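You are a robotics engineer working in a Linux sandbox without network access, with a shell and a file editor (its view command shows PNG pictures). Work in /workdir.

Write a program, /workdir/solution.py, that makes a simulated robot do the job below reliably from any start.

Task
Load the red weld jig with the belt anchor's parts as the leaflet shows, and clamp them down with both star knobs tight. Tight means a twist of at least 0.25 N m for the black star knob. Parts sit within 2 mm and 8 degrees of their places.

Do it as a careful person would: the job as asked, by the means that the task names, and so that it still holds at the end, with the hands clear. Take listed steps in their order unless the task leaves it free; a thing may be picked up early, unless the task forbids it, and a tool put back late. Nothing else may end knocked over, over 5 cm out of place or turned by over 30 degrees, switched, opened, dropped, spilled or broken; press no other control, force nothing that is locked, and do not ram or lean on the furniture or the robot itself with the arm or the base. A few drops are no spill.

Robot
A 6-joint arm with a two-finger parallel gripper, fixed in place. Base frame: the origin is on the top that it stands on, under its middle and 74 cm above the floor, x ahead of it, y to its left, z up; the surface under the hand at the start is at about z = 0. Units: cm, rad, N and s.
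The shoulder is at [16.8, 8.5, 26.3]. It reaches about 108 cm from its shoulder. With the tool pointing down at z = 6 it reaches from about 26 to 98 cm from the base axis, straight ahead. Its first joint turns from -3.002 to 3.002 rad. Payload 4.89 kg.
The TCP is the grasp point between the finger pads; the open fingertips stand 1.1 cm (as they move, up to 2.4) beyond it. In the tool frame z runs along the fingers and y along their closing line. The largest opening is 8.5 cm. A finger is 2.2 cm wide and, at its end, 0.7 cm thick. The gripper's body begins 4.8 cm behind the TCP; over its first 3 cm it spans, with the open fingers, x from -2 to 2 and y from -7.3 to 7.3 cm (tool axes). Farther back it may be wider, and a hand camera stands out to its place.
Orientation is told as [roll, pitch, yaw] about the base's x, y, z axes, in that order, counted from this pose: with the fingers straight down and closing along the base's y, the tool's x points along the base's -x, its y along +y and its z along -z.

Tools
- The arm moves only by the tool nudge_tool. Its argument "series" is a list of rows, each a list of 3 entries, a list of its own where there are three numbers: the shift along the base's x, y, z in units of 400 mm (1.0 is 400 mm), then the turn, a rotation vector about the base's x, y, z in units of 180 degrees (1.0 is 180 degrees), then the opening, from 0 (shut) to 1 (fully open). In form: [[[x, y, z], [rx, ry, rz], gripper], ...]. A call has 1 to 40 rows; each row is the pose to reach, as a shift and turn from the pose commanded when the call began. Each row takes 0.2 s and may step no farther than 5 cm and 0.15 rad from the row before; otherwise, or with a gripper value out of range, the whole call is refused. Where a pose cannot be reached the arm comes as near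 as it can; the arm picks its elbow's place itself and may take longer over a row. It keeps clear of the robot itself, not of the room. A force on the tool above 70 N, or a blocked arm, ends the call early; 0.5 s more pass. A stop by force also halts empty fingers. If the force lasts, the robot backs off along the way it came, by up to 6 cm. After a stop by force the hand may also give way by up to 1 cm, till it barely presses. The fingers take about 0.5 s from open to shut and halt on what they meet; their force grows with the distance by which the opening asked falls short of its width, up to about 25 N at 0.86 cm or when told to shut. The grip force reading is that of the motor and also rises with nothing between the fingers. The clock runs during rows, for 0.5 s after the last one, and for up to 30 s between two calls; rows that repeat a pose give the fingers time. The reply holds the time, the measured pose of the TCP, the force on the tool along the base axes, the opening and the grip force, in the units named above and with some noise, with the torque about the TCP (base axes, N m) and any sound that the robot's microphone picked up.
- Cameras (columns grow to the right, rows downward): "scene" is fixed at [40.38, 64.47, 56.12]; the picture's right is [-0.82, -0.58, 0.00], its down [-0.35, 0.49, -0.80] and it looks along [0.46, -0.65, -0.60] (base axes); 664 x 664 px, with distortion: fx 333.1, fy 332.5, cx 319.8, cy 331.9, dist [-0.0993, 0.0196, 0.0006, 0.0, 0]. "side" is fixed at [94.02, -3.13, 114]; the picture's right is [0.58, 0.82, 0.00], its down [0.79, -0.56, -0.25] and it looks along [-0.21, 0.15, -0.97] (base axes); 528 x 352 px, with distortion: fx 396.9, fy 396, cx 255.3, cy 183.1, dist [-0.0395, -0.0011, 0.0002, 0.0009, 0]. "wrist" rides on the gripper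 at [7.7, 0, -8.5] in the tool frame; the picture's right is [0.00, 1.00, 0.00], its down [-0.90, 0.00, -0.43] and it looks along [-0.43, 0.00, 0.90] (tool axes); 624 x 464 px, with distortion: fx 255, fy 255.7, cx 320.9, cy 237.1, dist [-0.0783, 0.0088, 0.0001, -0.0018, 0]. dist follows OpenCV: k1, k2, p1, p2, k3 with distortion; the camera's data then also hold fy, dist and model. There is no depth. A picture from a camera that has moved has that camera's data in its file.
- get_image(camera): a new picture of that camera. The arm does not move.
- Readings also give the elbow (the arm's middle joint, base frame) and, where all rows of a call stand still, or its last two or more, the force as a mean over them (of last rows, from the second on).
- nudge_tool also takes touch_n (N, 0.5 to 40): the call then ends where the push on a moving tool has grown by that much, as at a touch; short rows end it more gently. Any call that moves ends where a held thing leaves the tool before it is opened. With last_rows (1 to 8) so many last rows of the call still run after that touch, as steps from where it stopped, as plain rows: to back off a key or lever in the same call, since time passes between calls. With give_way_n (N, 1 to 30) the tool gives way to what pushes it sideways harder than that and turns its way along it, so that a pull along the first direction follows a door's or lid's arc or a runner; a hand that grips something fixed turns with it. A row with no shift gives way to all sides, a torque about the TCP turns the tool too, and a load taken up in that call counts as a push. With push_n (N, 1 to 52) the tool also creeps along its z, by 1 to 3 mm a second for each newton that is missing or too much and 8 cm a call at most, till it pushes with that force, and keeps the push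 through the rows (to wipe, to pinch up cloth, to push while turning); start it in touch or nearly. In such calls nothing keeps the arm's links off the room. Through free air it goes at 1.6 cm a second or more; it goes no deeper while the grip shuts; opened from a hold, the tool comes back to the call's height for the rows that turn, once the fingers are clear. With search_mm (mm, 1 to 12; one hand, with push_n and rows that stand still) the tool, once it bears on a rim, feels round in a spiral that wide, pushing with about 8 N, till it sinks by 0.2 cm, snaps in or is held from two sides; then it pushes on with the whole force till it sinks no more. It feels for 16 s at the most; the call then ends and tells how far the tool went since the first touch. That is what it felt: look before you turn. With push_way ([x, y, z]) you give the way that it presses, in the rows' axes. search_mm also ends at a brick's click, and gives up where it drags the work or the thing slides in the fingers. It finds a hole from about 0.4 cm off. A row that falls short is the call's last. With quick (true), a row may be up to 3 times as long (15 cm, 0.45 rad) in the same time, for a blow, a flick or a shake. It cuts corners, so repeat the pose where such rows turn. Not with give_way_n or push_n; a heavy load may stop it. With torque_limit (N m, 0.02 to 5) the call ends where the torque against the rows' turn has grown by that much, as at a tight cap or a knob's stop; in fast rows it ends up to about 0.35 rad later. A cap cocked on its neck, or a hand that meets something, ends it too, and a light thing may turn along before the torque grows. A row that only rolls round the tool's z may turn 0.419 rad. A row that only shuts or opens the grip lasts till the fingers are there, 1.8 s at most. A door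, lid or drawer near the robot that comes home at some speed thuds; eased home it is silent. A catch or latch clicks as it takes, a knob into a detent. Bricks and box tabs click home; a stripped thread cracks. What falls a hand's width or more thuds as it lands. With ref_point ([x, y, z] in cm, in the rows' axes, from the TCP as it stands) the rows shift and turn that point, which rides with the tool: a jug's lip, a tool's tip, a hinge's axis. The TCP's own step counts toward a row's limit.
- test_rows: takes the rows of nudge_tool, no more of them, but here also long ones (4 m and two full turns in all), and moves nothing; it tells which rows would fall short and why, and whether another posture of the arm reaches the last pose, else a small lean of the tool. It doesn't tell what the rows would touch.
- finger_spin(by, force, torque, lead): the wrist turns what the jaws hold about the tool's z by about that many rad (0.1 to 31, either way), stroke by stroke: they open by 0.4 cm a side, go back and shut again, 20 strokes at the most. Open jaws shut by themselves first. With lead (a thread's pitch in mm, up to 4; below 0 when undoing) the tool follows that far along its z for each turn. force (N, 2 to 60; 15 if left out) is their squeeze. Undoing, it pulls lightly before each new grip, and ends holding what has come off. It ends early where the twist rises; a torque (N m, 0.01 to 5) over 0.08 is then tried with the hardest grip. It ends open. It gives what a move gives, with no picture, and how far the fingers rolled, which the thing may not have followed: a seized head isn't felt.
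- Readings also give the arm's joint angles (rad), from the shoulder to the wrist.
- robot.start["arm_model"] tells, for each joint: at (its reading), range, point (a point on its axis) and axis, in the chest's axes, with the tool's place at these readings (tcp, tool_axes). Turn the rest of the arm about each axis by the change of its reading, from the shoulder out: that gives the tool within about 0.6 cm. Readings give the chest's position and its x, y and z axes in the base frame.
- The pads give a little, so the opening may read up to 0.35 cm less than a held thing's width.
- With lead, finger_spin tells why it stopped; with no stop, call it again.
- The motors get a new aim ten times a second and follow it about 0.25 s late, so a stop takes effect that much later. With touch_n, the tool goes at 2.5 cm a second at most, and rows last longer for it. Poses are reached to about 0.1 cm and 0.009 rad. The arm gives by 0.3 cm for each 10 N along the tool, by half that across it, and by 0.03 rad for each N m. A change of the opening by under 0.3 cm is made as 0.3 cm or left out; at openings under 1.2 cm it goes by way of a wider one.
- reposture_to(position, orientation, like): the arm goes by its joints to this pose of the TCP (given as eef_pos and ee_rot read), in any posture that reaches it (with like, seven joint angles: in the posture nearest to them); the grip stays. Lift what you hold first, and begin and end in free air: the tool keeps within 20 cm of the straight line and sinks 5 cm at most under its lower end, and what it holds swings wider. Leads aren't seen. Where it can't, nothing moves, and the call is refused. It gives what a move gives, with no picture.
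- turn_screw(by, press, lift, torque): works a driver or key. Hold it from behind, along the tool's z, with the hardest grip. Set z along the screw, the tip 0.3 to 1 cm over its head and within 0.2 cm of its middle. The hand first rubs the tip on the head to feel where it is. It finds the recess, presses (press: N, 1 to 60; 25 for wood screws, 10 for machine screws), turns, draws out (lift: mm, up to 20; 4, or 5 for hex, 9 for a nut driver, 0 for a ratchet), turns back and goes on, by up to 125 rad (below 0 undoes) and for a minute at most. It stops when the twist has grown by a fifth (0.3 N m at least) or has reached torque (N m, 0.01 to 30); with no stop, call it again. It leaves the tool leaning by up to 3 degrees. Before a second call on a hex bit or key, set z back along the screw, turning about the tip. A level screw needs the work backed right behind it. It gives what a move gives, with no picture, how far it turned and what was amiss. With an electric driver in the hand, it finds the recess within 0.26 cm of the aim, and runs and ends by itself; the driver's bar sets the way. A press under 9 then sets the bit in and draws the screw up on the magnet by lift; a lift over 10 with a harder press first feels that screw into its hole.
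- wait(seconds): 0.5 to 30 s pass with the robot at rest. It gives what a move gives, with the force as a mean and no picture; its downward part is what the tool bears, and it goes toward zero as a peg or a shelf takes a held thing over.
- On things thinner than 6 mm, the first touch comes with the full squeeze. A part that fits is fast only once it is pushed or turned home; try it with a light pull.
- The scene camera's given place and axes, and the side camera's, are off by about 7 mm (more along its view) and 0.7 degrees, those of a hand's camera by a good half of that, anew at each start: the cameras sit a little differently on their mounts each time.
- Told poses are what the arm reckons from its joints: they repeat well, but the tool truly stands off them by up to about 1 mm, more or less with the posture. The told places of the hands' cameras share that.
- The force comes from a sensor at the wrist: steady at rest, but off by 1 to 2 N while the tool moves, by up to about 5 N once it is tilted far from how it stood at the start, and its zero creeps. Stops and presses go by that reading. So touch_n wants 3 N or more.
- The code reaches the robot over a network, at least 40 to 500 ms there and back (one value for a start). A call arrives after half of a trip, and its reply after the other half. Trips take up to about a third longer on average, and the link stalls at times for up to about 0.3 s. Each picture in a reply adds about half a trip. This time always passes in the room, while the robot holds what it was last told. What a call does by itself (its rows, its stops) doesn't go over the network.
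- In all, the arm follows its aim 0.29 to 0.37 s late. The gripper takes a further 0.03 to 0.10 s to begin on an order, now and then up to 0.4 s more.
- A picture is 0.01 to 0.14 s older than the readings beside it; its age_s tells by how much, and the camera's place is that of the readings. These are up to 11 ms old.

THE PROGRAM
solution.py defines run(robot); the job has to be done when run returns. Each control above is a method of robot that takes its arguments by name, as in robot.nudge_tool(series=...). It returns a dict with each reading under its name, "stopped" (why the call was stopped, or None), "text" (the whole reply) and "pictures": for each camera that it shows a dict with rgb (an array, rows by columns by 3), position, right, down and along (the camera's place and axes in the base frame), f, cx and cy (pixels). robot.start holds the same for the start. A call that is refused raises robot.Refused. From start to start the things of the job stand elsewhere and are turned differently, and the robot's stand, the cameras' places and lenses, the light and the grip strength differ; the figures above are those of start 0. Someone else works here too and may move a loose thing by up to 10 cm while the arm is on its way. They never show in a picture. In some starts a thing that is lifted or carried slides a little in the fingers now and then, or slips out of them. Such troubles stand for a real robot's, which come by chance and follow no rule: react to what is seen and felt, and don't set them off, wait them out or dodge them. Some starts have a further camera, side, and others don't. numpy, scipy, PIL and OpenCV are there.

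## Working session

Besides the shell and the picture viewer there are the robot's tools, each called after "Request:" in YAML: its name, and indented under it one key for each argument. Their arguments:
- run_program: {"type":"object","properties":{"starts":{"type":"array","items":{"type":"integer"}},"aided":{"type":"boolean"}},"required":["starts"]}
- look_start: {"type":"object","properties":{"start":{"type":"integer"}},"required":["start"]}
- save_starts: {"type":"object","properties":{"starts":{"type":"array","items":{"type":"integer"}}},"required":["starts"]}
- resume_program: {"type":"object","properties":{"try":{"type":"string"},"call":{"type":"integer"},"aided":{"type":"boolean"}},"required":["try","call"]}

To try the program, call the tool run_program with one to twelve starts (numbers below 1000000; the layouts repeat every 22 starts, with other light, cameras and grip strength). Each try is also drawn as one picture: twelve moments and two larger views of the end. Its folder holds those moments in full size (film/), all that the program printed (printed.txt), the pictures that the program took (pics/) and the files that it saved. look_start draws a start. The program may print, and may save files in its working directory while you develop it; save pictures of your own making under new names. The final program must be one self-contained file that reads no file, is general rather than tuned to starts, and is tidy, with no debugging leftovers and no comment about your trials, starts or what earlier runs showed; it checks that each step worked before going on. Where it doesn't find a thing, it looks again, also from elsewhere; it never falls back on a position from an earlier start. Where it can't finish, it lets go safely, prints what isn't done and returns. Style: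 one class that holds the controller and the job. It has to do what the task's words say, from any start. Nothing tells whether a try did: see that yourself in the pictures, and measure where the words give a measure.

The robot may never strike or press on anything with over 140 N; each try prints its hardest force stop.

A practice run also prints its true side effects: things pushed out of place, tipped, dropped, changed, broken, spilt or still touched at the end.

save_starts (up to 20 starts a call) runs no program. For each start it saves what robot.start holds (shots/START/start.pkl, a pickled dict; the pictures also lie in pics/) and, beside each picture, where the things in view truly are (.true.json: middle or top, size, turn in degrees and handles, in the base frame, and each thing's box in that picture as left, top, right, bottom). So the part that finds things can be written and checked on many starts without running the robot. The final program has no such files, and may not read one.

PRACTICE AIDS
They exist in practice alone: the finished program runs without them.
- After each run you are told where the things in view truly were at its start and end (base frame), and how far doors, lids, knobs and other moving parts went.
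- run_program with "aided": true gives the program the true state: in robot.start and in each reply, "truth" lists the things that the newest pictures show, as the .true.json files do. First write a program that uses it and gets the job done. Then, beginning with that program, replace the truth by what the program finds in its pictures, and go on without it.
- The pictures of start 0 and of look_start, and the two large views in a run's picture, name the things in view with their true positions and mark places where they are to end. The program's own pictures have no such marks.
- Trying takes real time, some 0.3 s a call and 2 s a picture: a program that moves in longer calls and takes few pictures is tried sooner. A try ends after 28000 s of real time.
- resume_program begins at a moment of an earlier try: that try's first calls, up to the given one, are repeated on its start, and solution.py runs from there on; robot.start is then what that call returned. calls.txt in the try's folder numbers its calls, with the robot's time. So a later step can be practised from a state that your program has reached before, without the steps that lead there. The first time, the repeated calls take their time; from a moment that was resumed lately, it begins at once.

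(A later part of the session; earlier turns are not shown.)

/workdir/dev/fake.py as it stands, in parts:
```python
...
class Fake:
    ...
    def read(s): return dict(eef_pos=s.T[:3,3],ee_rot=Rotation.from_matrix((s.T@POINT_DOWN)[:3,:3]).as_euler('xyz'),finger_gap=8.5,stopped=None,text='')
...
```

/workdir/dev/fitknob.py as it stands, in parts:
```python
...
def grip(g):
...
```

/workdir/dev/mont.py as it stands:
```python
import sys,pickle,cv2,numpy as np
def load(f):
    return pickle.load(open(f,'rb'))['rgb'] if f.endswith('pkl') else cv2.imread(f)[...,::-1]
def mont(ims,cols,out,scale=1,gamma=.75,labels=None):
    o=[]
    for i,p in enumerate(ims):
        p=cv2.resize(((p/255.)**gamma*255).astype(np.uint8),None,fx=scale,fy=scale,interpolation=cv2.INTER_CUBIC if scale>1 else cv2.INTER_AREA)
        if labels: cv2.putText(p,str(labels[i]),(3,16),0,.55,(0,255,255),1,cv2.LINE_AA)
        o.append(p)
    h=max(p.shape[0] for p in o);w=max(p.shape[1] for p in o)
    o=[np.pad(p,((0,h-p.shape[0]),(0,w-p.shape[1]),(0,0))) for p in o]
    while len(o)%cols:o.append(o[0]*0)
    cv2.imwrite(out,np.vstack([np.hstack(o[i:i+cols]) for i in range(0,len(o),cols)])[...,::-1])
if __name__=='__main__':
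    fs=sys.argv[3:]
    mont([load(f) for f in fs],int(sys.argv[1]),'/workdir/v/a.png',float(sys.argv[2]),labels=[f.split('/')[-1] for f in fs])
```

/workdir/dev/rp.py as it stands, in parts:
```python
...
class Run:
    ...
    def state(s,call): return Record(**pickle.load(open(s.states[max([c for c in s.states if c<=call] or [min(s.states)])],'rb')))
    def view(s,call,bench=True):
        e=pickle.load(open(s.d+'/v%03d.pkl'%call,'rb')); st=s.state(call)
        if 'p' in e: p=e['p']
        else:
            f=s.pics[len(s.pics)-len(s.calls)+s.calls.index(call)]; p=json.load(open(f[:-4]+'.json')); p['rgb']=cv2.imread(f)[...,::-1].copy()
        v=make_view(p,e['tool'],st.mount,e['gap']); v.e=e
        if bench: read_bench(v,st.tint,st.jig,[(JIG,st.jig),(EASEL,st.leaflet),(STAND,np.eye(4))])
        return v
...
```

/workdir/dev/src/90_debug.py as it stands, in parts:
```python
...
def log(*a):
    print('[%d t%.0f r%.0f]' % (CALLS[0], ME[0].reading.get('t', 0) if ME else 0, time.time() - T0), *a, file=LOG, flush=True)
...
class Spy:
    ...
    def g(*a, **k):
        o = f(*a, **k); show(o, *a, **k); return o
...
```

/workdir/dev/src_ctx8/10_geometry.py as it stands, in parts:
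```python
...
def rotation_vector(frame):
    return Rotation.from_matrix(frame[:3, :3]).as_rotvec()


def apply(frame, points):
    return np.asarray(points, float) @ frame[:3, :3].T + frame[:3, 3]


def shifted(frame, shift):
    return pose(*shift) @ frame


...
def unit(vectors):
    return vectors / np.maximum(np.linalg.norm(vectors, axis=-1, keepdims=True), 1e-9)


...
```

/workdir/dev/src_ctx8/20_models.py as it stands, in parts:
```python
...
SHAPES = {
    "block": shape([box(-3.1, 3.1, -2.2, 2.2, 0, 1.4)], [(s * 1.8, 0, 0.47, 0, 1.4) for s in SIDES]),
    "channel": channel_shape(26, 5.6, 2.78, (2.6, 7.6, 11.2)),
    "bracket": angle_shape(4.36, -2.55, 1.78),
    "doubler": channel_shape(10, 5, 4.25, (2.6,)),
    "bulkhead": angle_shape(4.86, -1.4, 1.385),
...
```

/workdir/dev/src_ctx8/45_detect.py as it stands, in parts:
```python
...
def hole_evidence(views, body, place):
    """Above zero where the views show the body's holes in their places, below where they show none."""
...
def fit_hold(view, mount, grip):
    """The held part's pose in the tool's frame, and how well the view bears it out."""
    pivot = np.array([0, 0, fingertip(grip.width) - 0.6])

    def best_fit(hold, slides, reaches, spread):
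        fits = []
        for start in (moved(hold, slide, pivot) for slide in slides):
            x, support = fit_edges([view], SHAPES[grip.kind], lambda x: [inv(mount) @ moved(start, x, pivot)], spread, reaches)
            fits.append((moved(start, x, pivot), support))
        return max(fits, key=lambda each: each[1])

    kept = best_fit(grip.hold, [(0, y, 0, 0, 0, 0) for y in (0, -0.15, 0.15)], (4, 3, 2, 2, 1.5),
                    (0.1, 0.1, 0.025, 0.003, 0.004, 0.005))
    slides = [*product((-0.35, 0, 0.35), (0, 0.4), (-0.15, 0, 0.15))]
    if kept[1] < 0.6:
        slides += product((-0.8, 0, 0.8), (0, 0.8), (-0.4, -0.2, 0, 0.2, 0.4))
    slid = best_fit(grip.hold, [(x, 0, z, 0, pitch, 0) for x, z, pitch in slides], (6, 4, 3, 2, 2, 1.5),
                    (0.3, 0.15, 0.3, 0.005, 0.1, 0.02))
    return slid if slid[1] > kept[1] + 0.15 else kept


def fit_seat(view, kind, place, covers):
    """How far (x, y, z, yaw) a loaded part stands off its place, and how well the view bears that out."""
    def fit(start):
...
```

View /workdir/runs/036_start58/o066_seen.jpg

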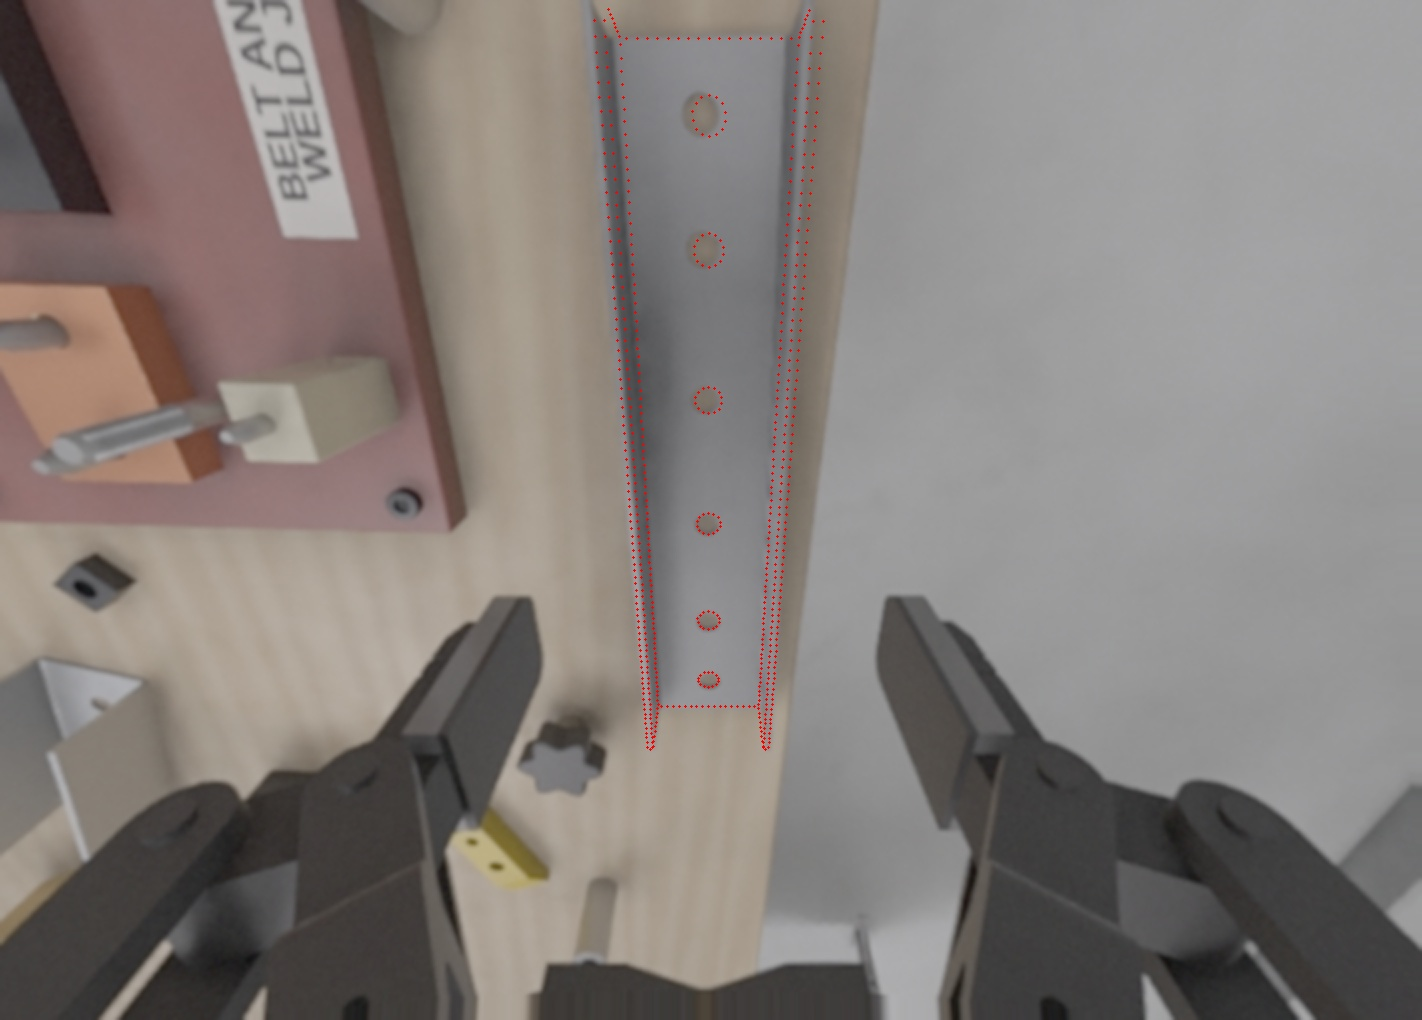

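```bash
cd /workdir/dev; python - <<'EOF'
p='src/45_detect.py'; s=open(p).read()
old=s[s.index("    slides = [*product((-0.35, 0, 0.35), (0, 0.4), (-0.15, 0, 0.15))]"):s.index("    return slid if slid[1]")]
new='''    slides = [*product((-0.35, 0, 0.35), (0, 0.4), (-0.15, 0, 0.15))]
    if kept[1] < 0.6:
        slides += product((-0.8, 0, 0.8), (0, 0.8), (-0.4, -0.2, 0, 0.2, 0.4))
        along = unit(np.cross(Y, grip.hold[:3, 2]))
        extent = apply(grip.hold, SHAPES[grip.kind].corners) @ along
        slides += [(*-shift * along[::2], pitch) for shift in np.arange(extent.min(), extent.max(), 0.6)
                   for pitch in (-0.07, 0, 0.07) if abs(shift) > 1.2]
    slid = best_fit(grip.hold, [(x, 0, z, 0, pitch, 0) for x, z, pitch in slides], (6, 4, 3, 2, 2, 1.5),
                    (0.3, 0.15, 0.3, 0.005, 0.1, 0.02))
'''
s=s.replace(old,new)
open(p,'w').write(s)
EOF
cat ds.py | head -20; cat > t45.py <<'EOF'
from rp import *
import time, re
np.set_printoptions(precision=2, suppress=True, linewidth=200)
for name in sys.argv[1:]:
  for d in sorted(glob.glob('/workdir/runs/'+name)):
    R=Run(os.path.basename(d)); log=open(d+'/log.txt').read()
    if len(R.pics)!=len(R.calls): print('skip',d,len(R.pics),len(R.calls)); continue
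    for m in re.finditer(r'\[(\d+) [^\]]*\]   hold (\w+) sup ([\d.]+) d (\[[^\]]*\]) (\[[^\]]*\])',log):
        call=int(m[1])
        if float(m[3])>0.6 and abs(np.array(m[4][1:-1].split(),float)).max()<0.25: continue
        v=R.view(call,False); e=v.e; g=Record(kind=e['held'],hold=e['hold'],width=e['gap'])
        t=time.time(); h,sup=fit_hold(v,R.state(call).mount,g); dd=(h-g.hold)[:3,3]
        if abs(dd-np.array(m[4][1:-1].split(),float)).max()>0.06: print(os.path.basename(d),call,g.kind,'was',m[3],m[4],m[5],'now %.2f'%sup,dd,(rotation_vector(h@inv(g.hold))*57.3).round(1),'%.1fs'%(time.time()-t),flush=True)
        else: print('.',end='')
EOF
export OMP_NUM_THREADS=1 OPENBLAS_NUM_THREADS=1; timeout 550 python t45.py '036_*' '035_*'
```

```text
import pickle,glob,sys,numpy as np
exec(''.join(open(f).read()+'\n\n' for f in sorted(glob.glob('/workdir/dev/src/[0-5]*.py'))))
def load(s,pat='*'):
    d=f'/workdir/runs/008_start{s}'
    cal=pickle.load(open(d+'/cal.pkl','rb')); V=[]
    for f in sorted(glob.glob(d+f'/[0-9][0-9]{pat}.pkl')):
        e=pickle.load(open(f,'rb')); v=make_view(e['p'],e['tool'],cal['mount'],e['gap']); v.name=f.split('/')[-1][:-4]; v.rgb=e['p']['rgb']; V.append(v)
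    return cal,V
def pic(v): return np.clip(v.tones**2*130,0,255).astype(np.uint8)
from stats import things
KIND={'channel':'channel','doubler':'doubler','plate':'plate','block':'block','bulkhead':'bulkhead','bracket':'bracket','tube':'tube','nut':'nut','clamp':'strap'}
def truth(s):
    out=[]
    for t in things(s):
        k=KIND.get(t['name'].split()[-1])
        if not k: continue
        y=np.radians(t['yaw'])+(np.pi if k in('bracket','bulkhead') else 0)
        c=SHAPES[k].corners; m=(c.max(0)+c.min(0))/2
        out.append((k,pose(*t['centre'][:2],0,y)@pose(-m[0],-m[1])))
    return out
....036_start46 60 channel was 0.47 [ 0.82  0.02 -0.01] [ 0.1  4.1 -0.1] now 0.72 [-7.82  0.03  0.62] [ 0.1  4.  -0. ] 2.6s
036_start46 62 channel was 0.48 [-0.01 -0.    0.  ] [ 0.   0.1 -0. ] now 0.75 [-8.63  0.01  0.67] [0.1 0.2 0. ] 2.6s
036_start46 86 channel was 0.43 [-0.01 -0.    0.  ] [0.  0.1 0.1] now 0.74 [-8.61  0.01  0.77] [ 0.1  0.9 -0. ] 2.6s
.....skip /workdir/runs/036_start52 85 84
....skip /workdir/runs/036_start58 81 80
...skip /workdir/runs/035_start54 97 96
........skip /workdir/runs/035_start64 96 95
```

```bash
cd /workdir/dev; cat > t46.py <<'EOF'
from rp import *
import time, re
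np.set_printoptions(precision=2, suppress=True, linewidth=200)
rng=np.random.default_rng(0)
for name in sys.argv[1:]:
  for d in sorted(glob.glob('/workdir/runs/'+name)):
    R=Run(os.path.basename(d)); log=open(d+'/log.txt').read()
    if len(R.pics)!=len(R.calls) or '46' in d: continue
    for m in re.finditer(r'\[(\d+) [^\]]*\]   hold (channel|doubler|plate|strap|block) sup ([\d.]+) d (\[[^\]]*\]) (\[[^\]]*\])',log):
        call=int(m[1]); v=R.view(call,False); e=v.e; mount=R.state(call).mount
        if e['held']!='channel' and rng.random()<0.7: continue
        g=Record(kind=e['held'],hold=e['hold'],width=e['gap']); h0,s0=fit_hold(v,mount,g)
        along=unit(np.cross(Y,h0[:3,2])); ext=apply(h0,SHAPES[g.kind].corners)@along; out=[]
        for sh in ((-9,-5,-2,1.5,3.6,7) if g.kind=='channel' else (-2.5,1.5)):
            g.hold=shifted(h0,along*sh); h,s=fit_hold(v,mount,g); err=norm((h-h0)[:3,3])
            out.append('%+.1f:%s'%(sh,'ok' if err<0.15 else 'BAD(%.1f,%.2f)'%(err,s)))
        print(os.path.basename(d),g.kind,'%.2f'%s0,'holes %.2f'%hole_evidence([v],SHAPES[g.kind],v.camera@inv(mount)@h0),*out,flush=True)
EOF
export OMP_NUM_THREADS=1 OPENBLAS_NUM_THREADS=1; (timeout 550 python t46.py '036_start5*' > a.txt 2>&1 &); timeout 550 python t46.py '036_start4*'; sleep 3; cat a.txt
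```

```text
036_start43 channel 0.71 holes 0.32 -9.0:ok -5.0:BAD(5.0,0.62) -2.0:BAD(2.0,0.57) +1.5:ok +3.6:BAD(3.6,0.59) +7.0:ok
036_start43 strap 0.82 holes 0.41 -2.5:ok +1.5:BAD(0.2,0.93)
036_start43 strap 0.93 holes 0.45 -2.5:ok +1.5:ok
036_start45 block 0.66 holes 0.17 -2.5:ok +1.5:ok
036_start45 channel 0.71 holes 0.38 -9.0:ok -5.0:BAD(5.0,0.64) -2.0:ok +1.5:BAD(1.5,0.57) +3.6:ok +7.0:ok
036_start45 plate 0.73 holes 0.42 -2.5:ok +1.5:ok
036_start45 strap 0.93 holes 0.41 -2.5:ok +1.5:ok
036_start45 strap 0.84 holes 0.35 -2.5:ok +1.5:ok
036_start47 block 0.80 holes 0.22 -2.5:ok +1.5:ok
036_start47 channel 0.71 holes 0.32 -9.0:ok -5.0:BAD(5.0,0.62) -2.0:ok +1.5:ok +3.6:BAD(3.6,0.57) +7.0:ok
036_start47 plate 0.80 holes 0.26 -2.5:ok +1.5:ok
036_start48 channel 0.76 holes 0.33 -9.0:BAD(9.0,0.60) -5.0:BAD(5.0,0.68) -2.0:BAD(2.0,0.61) +1.5:BAD(1.5,0.64) +3.6:BAD(3.6,0.62) +7.0:ok
036_start49 block 0.80 holes 0.33 -2.5:ok +1.5:ok
036_start49 block 0.88 holes 0.42 -2.5:ok +1.5:ok
036_start49 channel 0.64 holes 0.34 -9.0:ok -5.0:BAD(5.0,0.62) -2.0:ok +1.5:BAD(1.5,0.58) +3.6:ok +7.0:ok
036_start50 channel 0.67 holes 0.37 -9.0:BAD(9.0,0.56) -5.0:BAD(5.0,0.64) -2.0:BAD(2.0,0.55) +1.5:ok +3.6:ok +7.0:ok
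036_start50 strap 0.92 holes 0.41 -2.5:ok +1.5:ok
036_start50 strap 0.90 holes 0.41 -2.5:ok +1.5:ok
036_start51 block 0.68 holes 0.04 -2.5:ok +1.5:ok
036_start51 channel 0.69 holes 0.34 -9.0:ok -5.0:BAD(5.0,0.63) -2.0:BAD(2.0,0.57) +1.5:BAD(1.5,0.59) +3.6:ok +7.0:ok
036_start51 plate 0.83 holes 0.38 -2.5:ok +1.5:ok
036_start51 strap 0.88 holes 0.39 -2.5:ok +1.5:ok
036_start53 block 0.81 holes 0.23 -2.5:ok +1.5:ok
036_start53 channel 0.66 holes 0.38 -9.0:BAD(9.0,0.55) -5.0:BAD(5.0,0.65) -2.0:BAD(2.0,0.54) +1.5:BAD(1.5,0.52) +3.6:ok +7.0:ok
036_start53 doubler 0.75 holes 0.40 -2.5:ok +1.5:ok
036_start53 strap 0.89 holes 0.36 -2.5:ok +1.5:ok
036_start57 channel 0.63 holes 0.26 -9.0:BAD(9.0,0.53) -5.0:BAD(5.0,0.61) -2.0:BAD(2.0,0.53) +1.5:BAD(1.5,0.53) +3.6:BAD(3.6,0.50) +7.0:ok
```

```bash
cd /workdir/dev; ls; wc -l src/*; cat src/45_detect.py
```

```text
a.txt
b.txt
ba.py
base.py
build.sh
cases.pkl
col.py
collect.py
crop.py
d7.py
det.py
det2.py
det3.py
draw.py
ds.py
e1.txt
e2.txt
fake.py
fall.py
fish.py
fitdims.py
fitjig.py
fitknob.py
fitparts.py
he7.npy
he7b.npy
known.pkl
leaf.py
leaf2.py
leaf3.py
mont.py
mos.py
o1.txt
o2.txt
plan0.py
plan1.py
plan2.py
probe_drop.py
probe_tail.py
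recal.py
res.py
rp.py
slab.py
sm.py
src
src_ctx3
src_ctx4
src_ctx5
src_ctx6
src_ctx8
stats.py
t1.py
t10.py
t11.py
t12.py
t13.py
t14.py
t15.py
t16.py
t17.py
t18.py
t19.py
t2.py
t20.py
t21.py
t22.py
t23.py
t24.py
t25.py
t26.py
t27.py
t28.py
t29.py
t3.py
t30.py
t31.py
t32.py
t4.py
t40.py
t41.py
t42.py
t43.py
t44.py
t45.py
t46.py
t5.py
t6.py
t7.py
t8.py
t9.py
top1.py
util.py
w32.pkl
worlds
    13 src/00_head.py
   151 src/10_geometry.py
   181 src/20_models.py
    89 src/30_arm.py
   204 src/40_vision.py
   259 src/45_detect.py
   101 src/47_fallen.py
   386 src/50_plan.py
   537 src/60_job.py
   114 src/90_debug.py
  2035 total
LEAST_MERIT, SURE_MERIT, SURE_FALLEN, SURE_OUTLINE = 0.3, 0.35, 0.45, 0.65


def find_leaflet(view, near, tint):
    """The leaflet's place near a given one, from its pale margin against the wood, or None."""
    slope = [(0.5 * t, 0.87 * t) for t in np.linspace(1, 28, 10)]
    along = np.linspace(-20, 20, 15)
    on = [(x, 0.3, 0.5) for x in along] + [(s * 20.4, *at) for s in SIDES for at in slope]
    off = [(x, -1, 0) for x in along] + [(s * 22.4, *at) for s in SIDES for at in [(-1, 0), (0, 0), *slope]]
    guesses = [near @ pose(x, y, 0, yaw) for x in range(-16, 17) for y in np.arange(-9.8, 10, 0.7)
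               for yaw in np.arange(-0.35, 0.36, 0.035)]
    points = np.array([apply(guess, on + off) for guess in guesses], np.float32)
    level, red, blue = cv2.split(view.colours - np.float32([np.median(view.colours[view.free, 0]), *tint]))
    paper = np.where((blue - red > 0.15) & (red < 0) & (level > -0.4), 1, -1) * view.free
    votes = sample(paper, pixels(view, points))
    merit = votes[:, :len(on)].sum(1) - votes[:, len(on):].sum(1)
    place, support = fit_place([view], LEAFLET, guesses[merit.argmax()], (8, 6, 4, 3, 2, 2), spread=(2, 2, 0.1))
    return place if support > 0.25 else None


def ramp(values, low, high):
    return np.clip((values - low) / (high - low), 0, 1)


def silhouette(view, body, place):
    return outline(view, body.solids, inv(view.camera) @ place) > 0


def grown(mask, width):
    return cv2.dilate(mask.astype(np.uint8), np.ones((2 * width + 1,) * 2, np.uint8)) > 0


def read_bench(view, tint, jig, fixtures):
    """Notes where the view shows the bench top, and how much each pixel there looks like a part."""
    view.fixtures = fixtures
    covered = outline(view, [BENCH], inv(view.camera) @ jig) == 0
    for body, place in fixtures:
        covered |= silhouette(view, body, place)
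    covered = covered.astype(np.uint8)
    centres, radii = arm_spheres(joints_for(view.tool, False))
    for centre, radius in zip(apply(inv(view.camera), centres), radii):
        if centre[2] > radius + 4:
            ball = centre + 1.15 * radius * unit(rod(0, 0, 1, -0.6, 0.6).corners)
            fill(covered, project(view, ball), 1)
    view.bench = view.free & ~grown(covered, 2)
    level, red, blue = cv2.split(view.colours - np.float32([0, *tint]))
    wooden = view.bench & (abs(red) < 0.07) & (abs(blue) < 0.09)
    for _ in range(3):
        sums = cv2.resize(np.dstack([level * wooden, wooden]), None, fx=1 / 4, fy=1 / 4, interpolation=cv2.INTER_AREA)
        sums = cv2.GaussianBlur(sums, (0, 0), 3) + 0.02 * cv2.GaussianBlur(sums, (0, 0), 12) + 1e-9
        shade = level - cv2.resize(sums[..., 0] / sums[..., 1], level.shape[::-1])
        wooden &= shade > -0.17
    copper = ramp(red, 0.07, 0.2) * ramp(blue + 1.8 * red, -0.15, 0.05)
    yellow = ramp(-blue, 0.12, 0.35) * (1 - copper) * ramp(shade, -1.9, -1.3)
    plain = (1 - copper) * (1 - yellow)
    neutral = ramp(blue - red, 0.08, 0.28)
    glare = 0.8 * ramp(shade, 0.14, 0.3)
    view.looks = {
        "copper": np.maximum(copper, glare * (1 - yellow) * (1 - neutral)),
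        "yellow": np.maximum(yellow, glare * (1 - copper) * (1 - neutral) * ramp(-blue, 0, 0.1)),
        "ring": plain * np.maximum(neutral, ramp(-shade, 0.5, 0.9)) * cv2.dilate(neutral * ramp(shade, -1.2, -0.7), np.ones((9, 9))),
        "steel": plain * np.maximum(neutral, 0.7 * ramp(-shade, 0.1, 0.45)) * ramp(shade, -2.2, -1.0),
        "black": plain * np.maximum(neutral * ramp(-shade, 0.1, 0.5), ramp(-shade, 0.35, 0.9))}


def coloured(kind, place):
    """The part's colour and the shape that shows it: a standing tube's side only mirrors the bench."""
    if kind == "tube" and place[2, 2] > 0.9:
        return Record(colour="ring", body=TUBE_TOP)
    return Record(colour=COLOURS[kind], body=SHAPES[kind])


def best_overlays(view, kind, rest, evidence, blob):
    """Slides the part's outline over a blob at each yaw: the best few as (gain, place)."""
    body = coloured(kind, rest).body
    corners = apply(rest, body.corners)
    height = corners[:, 2].mean()
    period = 2 * np.pi / (REPEATS[kind] if rest[2, 2] > 0.9 else 1)
    count = int(period * min(norm(corners[:, :2], axis=1).max(), 7) / 0.65) or 1
    rows, columns = np.nonzero(blob)
    anchor = on_plane(view, [columns.mean(), rows.mean()], height)
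    found = []
    for yaw in np.arange(count) * period / count:
        place = pose(*anchor[:2], 0, yaw) @ rest
        outlines = [pixels(view, apply(place, solid.corners)) for solid in body.solids]
        corner = np.floor(np.vstack(outlines).min(0))
        size = (np.vstack(outlines).max(0) - corner + 2).astype(int)
        if size.max() > 600:
            continue
        template = np.zeros(size[::-1], np.float32)
        for uv in outlines:
            fill(template, uv - corner, 1)
        if template.sum() > 4 * len(rows):
            continue
        low = np.array([columns.min(), rows.min()]) - size * 2 // 3
        span = np.array([np.ptp(columns), np.ptp(rows)]) + size * 4 // 3 + 2
        window = cv2.warpAffine(evidence, np.float32([[1, 0, -low[0]], [0, 1, -low[1]]]), span)
        _, gain, _, at = cv2.minMaxLoc(cv2.matchTemplate(window, template, cv2.TM_CCORR))
        middle = on_plane(view, pixels(view, anchor) + low + at - corner, height)
        found.append((gain, pose(*middle[:2], 0, yaw) @ rest))
    peaks = [each for k, each in enumerate(found) if each[0] >= max(found[k - 1][0], found[(k + 1) % len(found)][0])]
    return sorted(peaks, key=lambda each: -each[0])[:4]


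def propose(view, kinds, taken, toppled):
    """Rough (kind, place) guesses for the blobs that no known part accounts for."""
    tries = [(kind, rest) for kind in kinds
             for rest in [np.eye(4), *[lying(kind, down) for down, _ in TOPPLES[kind] if toppled]]]
    guesses = []
    for colour in sorted({coloured(*each).colour for each in tries}):
        evidence = np.float32((2 * view.looks[colour] - 1) * (view.bench & ~taken))
        for _ in range(3):
            solid = cv2.morphologyEx(np.uint8(evidence > 0.1), cv2.MORPH_OPEN, np.ones((3, 3), np.uint8))
            count, labels, stats, middles = cv2.connectedComponentsWithStats(solid)
            for label in range(1, count):
                per_cm = view.focal / apply(inv(view.camera), on_plane(view, middles[label], 1))[2]
                if per_cm < 3.5 or stats[label, cv2.CC_STAT_AREA] < 1.3 * per_cm ** 2:
                    continue
                found = [(gain, kind, place) for kind, rest in tries if coloured(kind, rest).colour == colour
                         for gain, place in best_overlays(view, kind, rest, evidence, labels == label)]
                if not found:
                    evidence[labels == label] = 0
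                    continue
                most, kind, place = max(found, key=lambda each: each[0])
                guesses += [each[1:] for each in found if each[0] >= 0.75 * most]
                evidence[grown(silhouette(view, SHAPES[kind], place), 2)] = 0
    return guesses


def in_sight(view, body, place, taken):
    """The share of the body's edges that the view shows against the bare bench."""
    points = apply(inv(view.camera) @ place, body.points)
    return np.mean(sample(view.bench & ~taken, project(view, points)) & (points[:, 2] > 3))


def likeness(view, kind, place, taken):
    """How well the part's outline fits a blob of its colour, from 0 to 1."""
    mask = silhouette(view, SHAPES[kind], place)
    width = int(0.5 * view.focal / norm(place[:3, 3] - view.camera[:3, 3]))
    inside = silhouette(view, coloured(kind, place).body, place) & view.bench & ~taken
    around = grown(mask, width + 2) & ~grown(mask, 1) & view.bench & ~taken
    looks = view.looks[coloured(kind, place).colour]
    return looks[inside].sum() / (inside.sum() + 3) - looks[around].sum() / (around.sum() + 3)


def covered_by(view, parts):
    mask = np.zeros(view.free.shape, bool)
    for part in parts:
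        mask |= silhouette(view, SHAPES[part.kind], part.place)
    return grown(mask, 2)


def same_place(kind, one, other, slack=0.7):
    """Whether two poses put the part's body and its holes in the same place, the same way up."""
    body = SHAPES[kind]
    marks = np.vstack([body.corners, body.points[body.rims]])
    return abs(one[2, 2] - other[2, 2]) < 0.5 and cdist(apply(one, marks), apply(other, marks)).min(1).max() < slack


def overlap(one, other):
    """Whether two parts would share the same room."""
    return norm((one.place - other.place)[:2, 3]) < 1.5 or any(
        distance(SHAPES[a.kind].planes, apply(inv(a.place) @ b.place, SHAPES[b.kind].points)).min() < -0.1
        for a, b in ((one, other), (other, one)))


def hole_evidence(views, body, place):
    """Above zero where the views show the body's holes in their places, below where they show none."""
    votes = []
    for view in views:
        relative = inv(view.camera) @ place
        index = visible_edges(view, body, relative)[0]
        if body.rims[index].any():
            _, _, offset, strength = match_edges(view, body, relative, index[body.rims[index]], 2)
            votes += list(strength * np.exp(-(offset / 1.1) ** 2) - 0.35)
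    return sum(votes) / (len(votes) + 8)


def examine(views, taken, kind, place):
    """Fits a guess to the views that show it: the part with its merit, or None if none shows it."""
    body = SHAPES[kind]
    shares = np.array([in_sight(view, body, place, mask) for view, mask in zip(views, taken)])
    if shares.max() < 0.45:
        return None
    seeing = [(view, mask) for view, mask, share in zip(views, taken, shares) if share > 0.3]

    def match(at):
        return np.average([likeness(view, kind, at, mask) for view, mask in seeing], weights=shares[shares > 0.3])

    if match(place) < 0.2:
        return Record(kind=kind, place=place, merit=0.0)
    covers = views[0].fixtures
    place, support = fit_place([view for view, _ in seeing], body, place, covers=covers)
    if len(seeing) > 1:
        support = np.mean([fit_place([view], body, place, (2, 1.5), covers, (0.1, 0.1, 0.02))[1]
                           for view, _ in seeing])
    merit = support * match(place)
    holes = hole_evidence([view for view, _ in seeing], body, place)
    return Record(kind=kind, place=place, merit=merit, rank=merit * shares.sum() ** 0.15 * (1 + 0.4 * holes))


def find_parts(views, wanted, known, toppled):
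    """Seeks parts of the wanted kinds (a list with repeats) beside the known ones; if toppled, in any way up."""
    taken = [covered_by(view, known) for view in views]
    guesses = []
    for view, mask in zip(views, taken):
        for kind, place in propose(view, sorted(set(wanted)), mask, toppled):
            if not any(kind == other and same_place(kind, place, at) for other, at in guesses):
                guesses.append((kind, place))
    candidates = [examine(views, taken, *guess) for guess in guesses]
    candidates = [part for part in candidates if part and part.merit > LEAST_MERIT]
    wanted, found = list(wanted), []
    for part in sorted(candidates, key=lambda part: -part.rank):
        if part.kind in wanted and not any(overlap(part, other) for other in found + known):
            wanted.remove(part.kind)
            found.append(part)
    return found


def is_gone(view, part, others):
    """Whether the view shows the part's place without the part."""
    taken = covered_by(view, others)
    return (in_sight(view, SHAPES[part.kind], part.place, taken) > 0.7
            and norm((view.camera - part.place)[:3, 3]) < 45 and likeness(view, part.kind, part.place, taken) < 0.25)


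def fit_hold(view, mount, grip):
    """The held part's pose in the tool's frame, and how well the view bears it out."""
    pivot = np.array([0, 0, fingertip(grip.width) - 0.6])

    def best_fit(hold, slides, reaches, spread):
        fits = []
        for start in (moved(hold, slide, pivot) for slide in slides):
            x, support = fit_edges([view], SHAPES[grip.kind], lambda x: [inv(mount) @ moved(start, x, pivot)], spread, reaches)
            fits.append((moved(start, x, pivot), support))
        return max(fits, key=lambda each: each[1])

    kept = best_fit(grip.hold, [(0, y, 0, 0, 0, 0) for y in (0, -0.15, 0.15)], (4, 3, 2, 2, 1.5),
                    (0.1, 0.1, 0.025, 0.003, 0.004, 0.005))
    slides = [*product((-0.35, 0, 0.35), (0, 0.4), (-0.15, 0, 0.15))]
    if kept[1] < 0.6:
        slides += product((-0.8, 0, 0.8), (0, 0.8), (-0.4, -0.2, 0, 0.2, 0.4))
        along = unit(np.cross(Y, grip.hold[:3, 2]))
        extent = apply(grip.hold, SHAPES[grip.kind].corners) @ along
        slides += [(*-shift * along[::2], pitch) for shift in np.arange(extent.min(), extent.max(), 0.6)
                   for pitch in (-0.07, 0, 0.07) if abs(shift) > 1.2]
    slid = best_fit(grip.hold, [(x, 0, z, 0, pitch, 0) for x, z, pitch in slides], (6, 4, 3, 2, 2, 1.5),
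                    (0.3, 0.15, 0.3, 0.005, 0.1, 0.02))
    return slid if slid[1] > kept[1] + 0.15 else kept


def fit_seat(view, kind, place, covers):
    """How far (x, y, z, yaw) a loaded part stands off its place, and how well the view bears that out."""
    def fit(start):
        return fit_edges([view], SHAPES[kind], lambda x: [inv(view.camera) @ pose(*x[:3]) @ start @ pose(yaw=x[3])],
                         (0.1, 0.1, 0.1, 0.05), (4, 3, 2, 2, 1.5), covers)

    yaws = np.arange(6) * np.pi / 18 if kind == "knob" else [0]
    return max((fit(place @ pose(yaw=yaw)) for yaw in yaws), key=lambda each: each[1])
```

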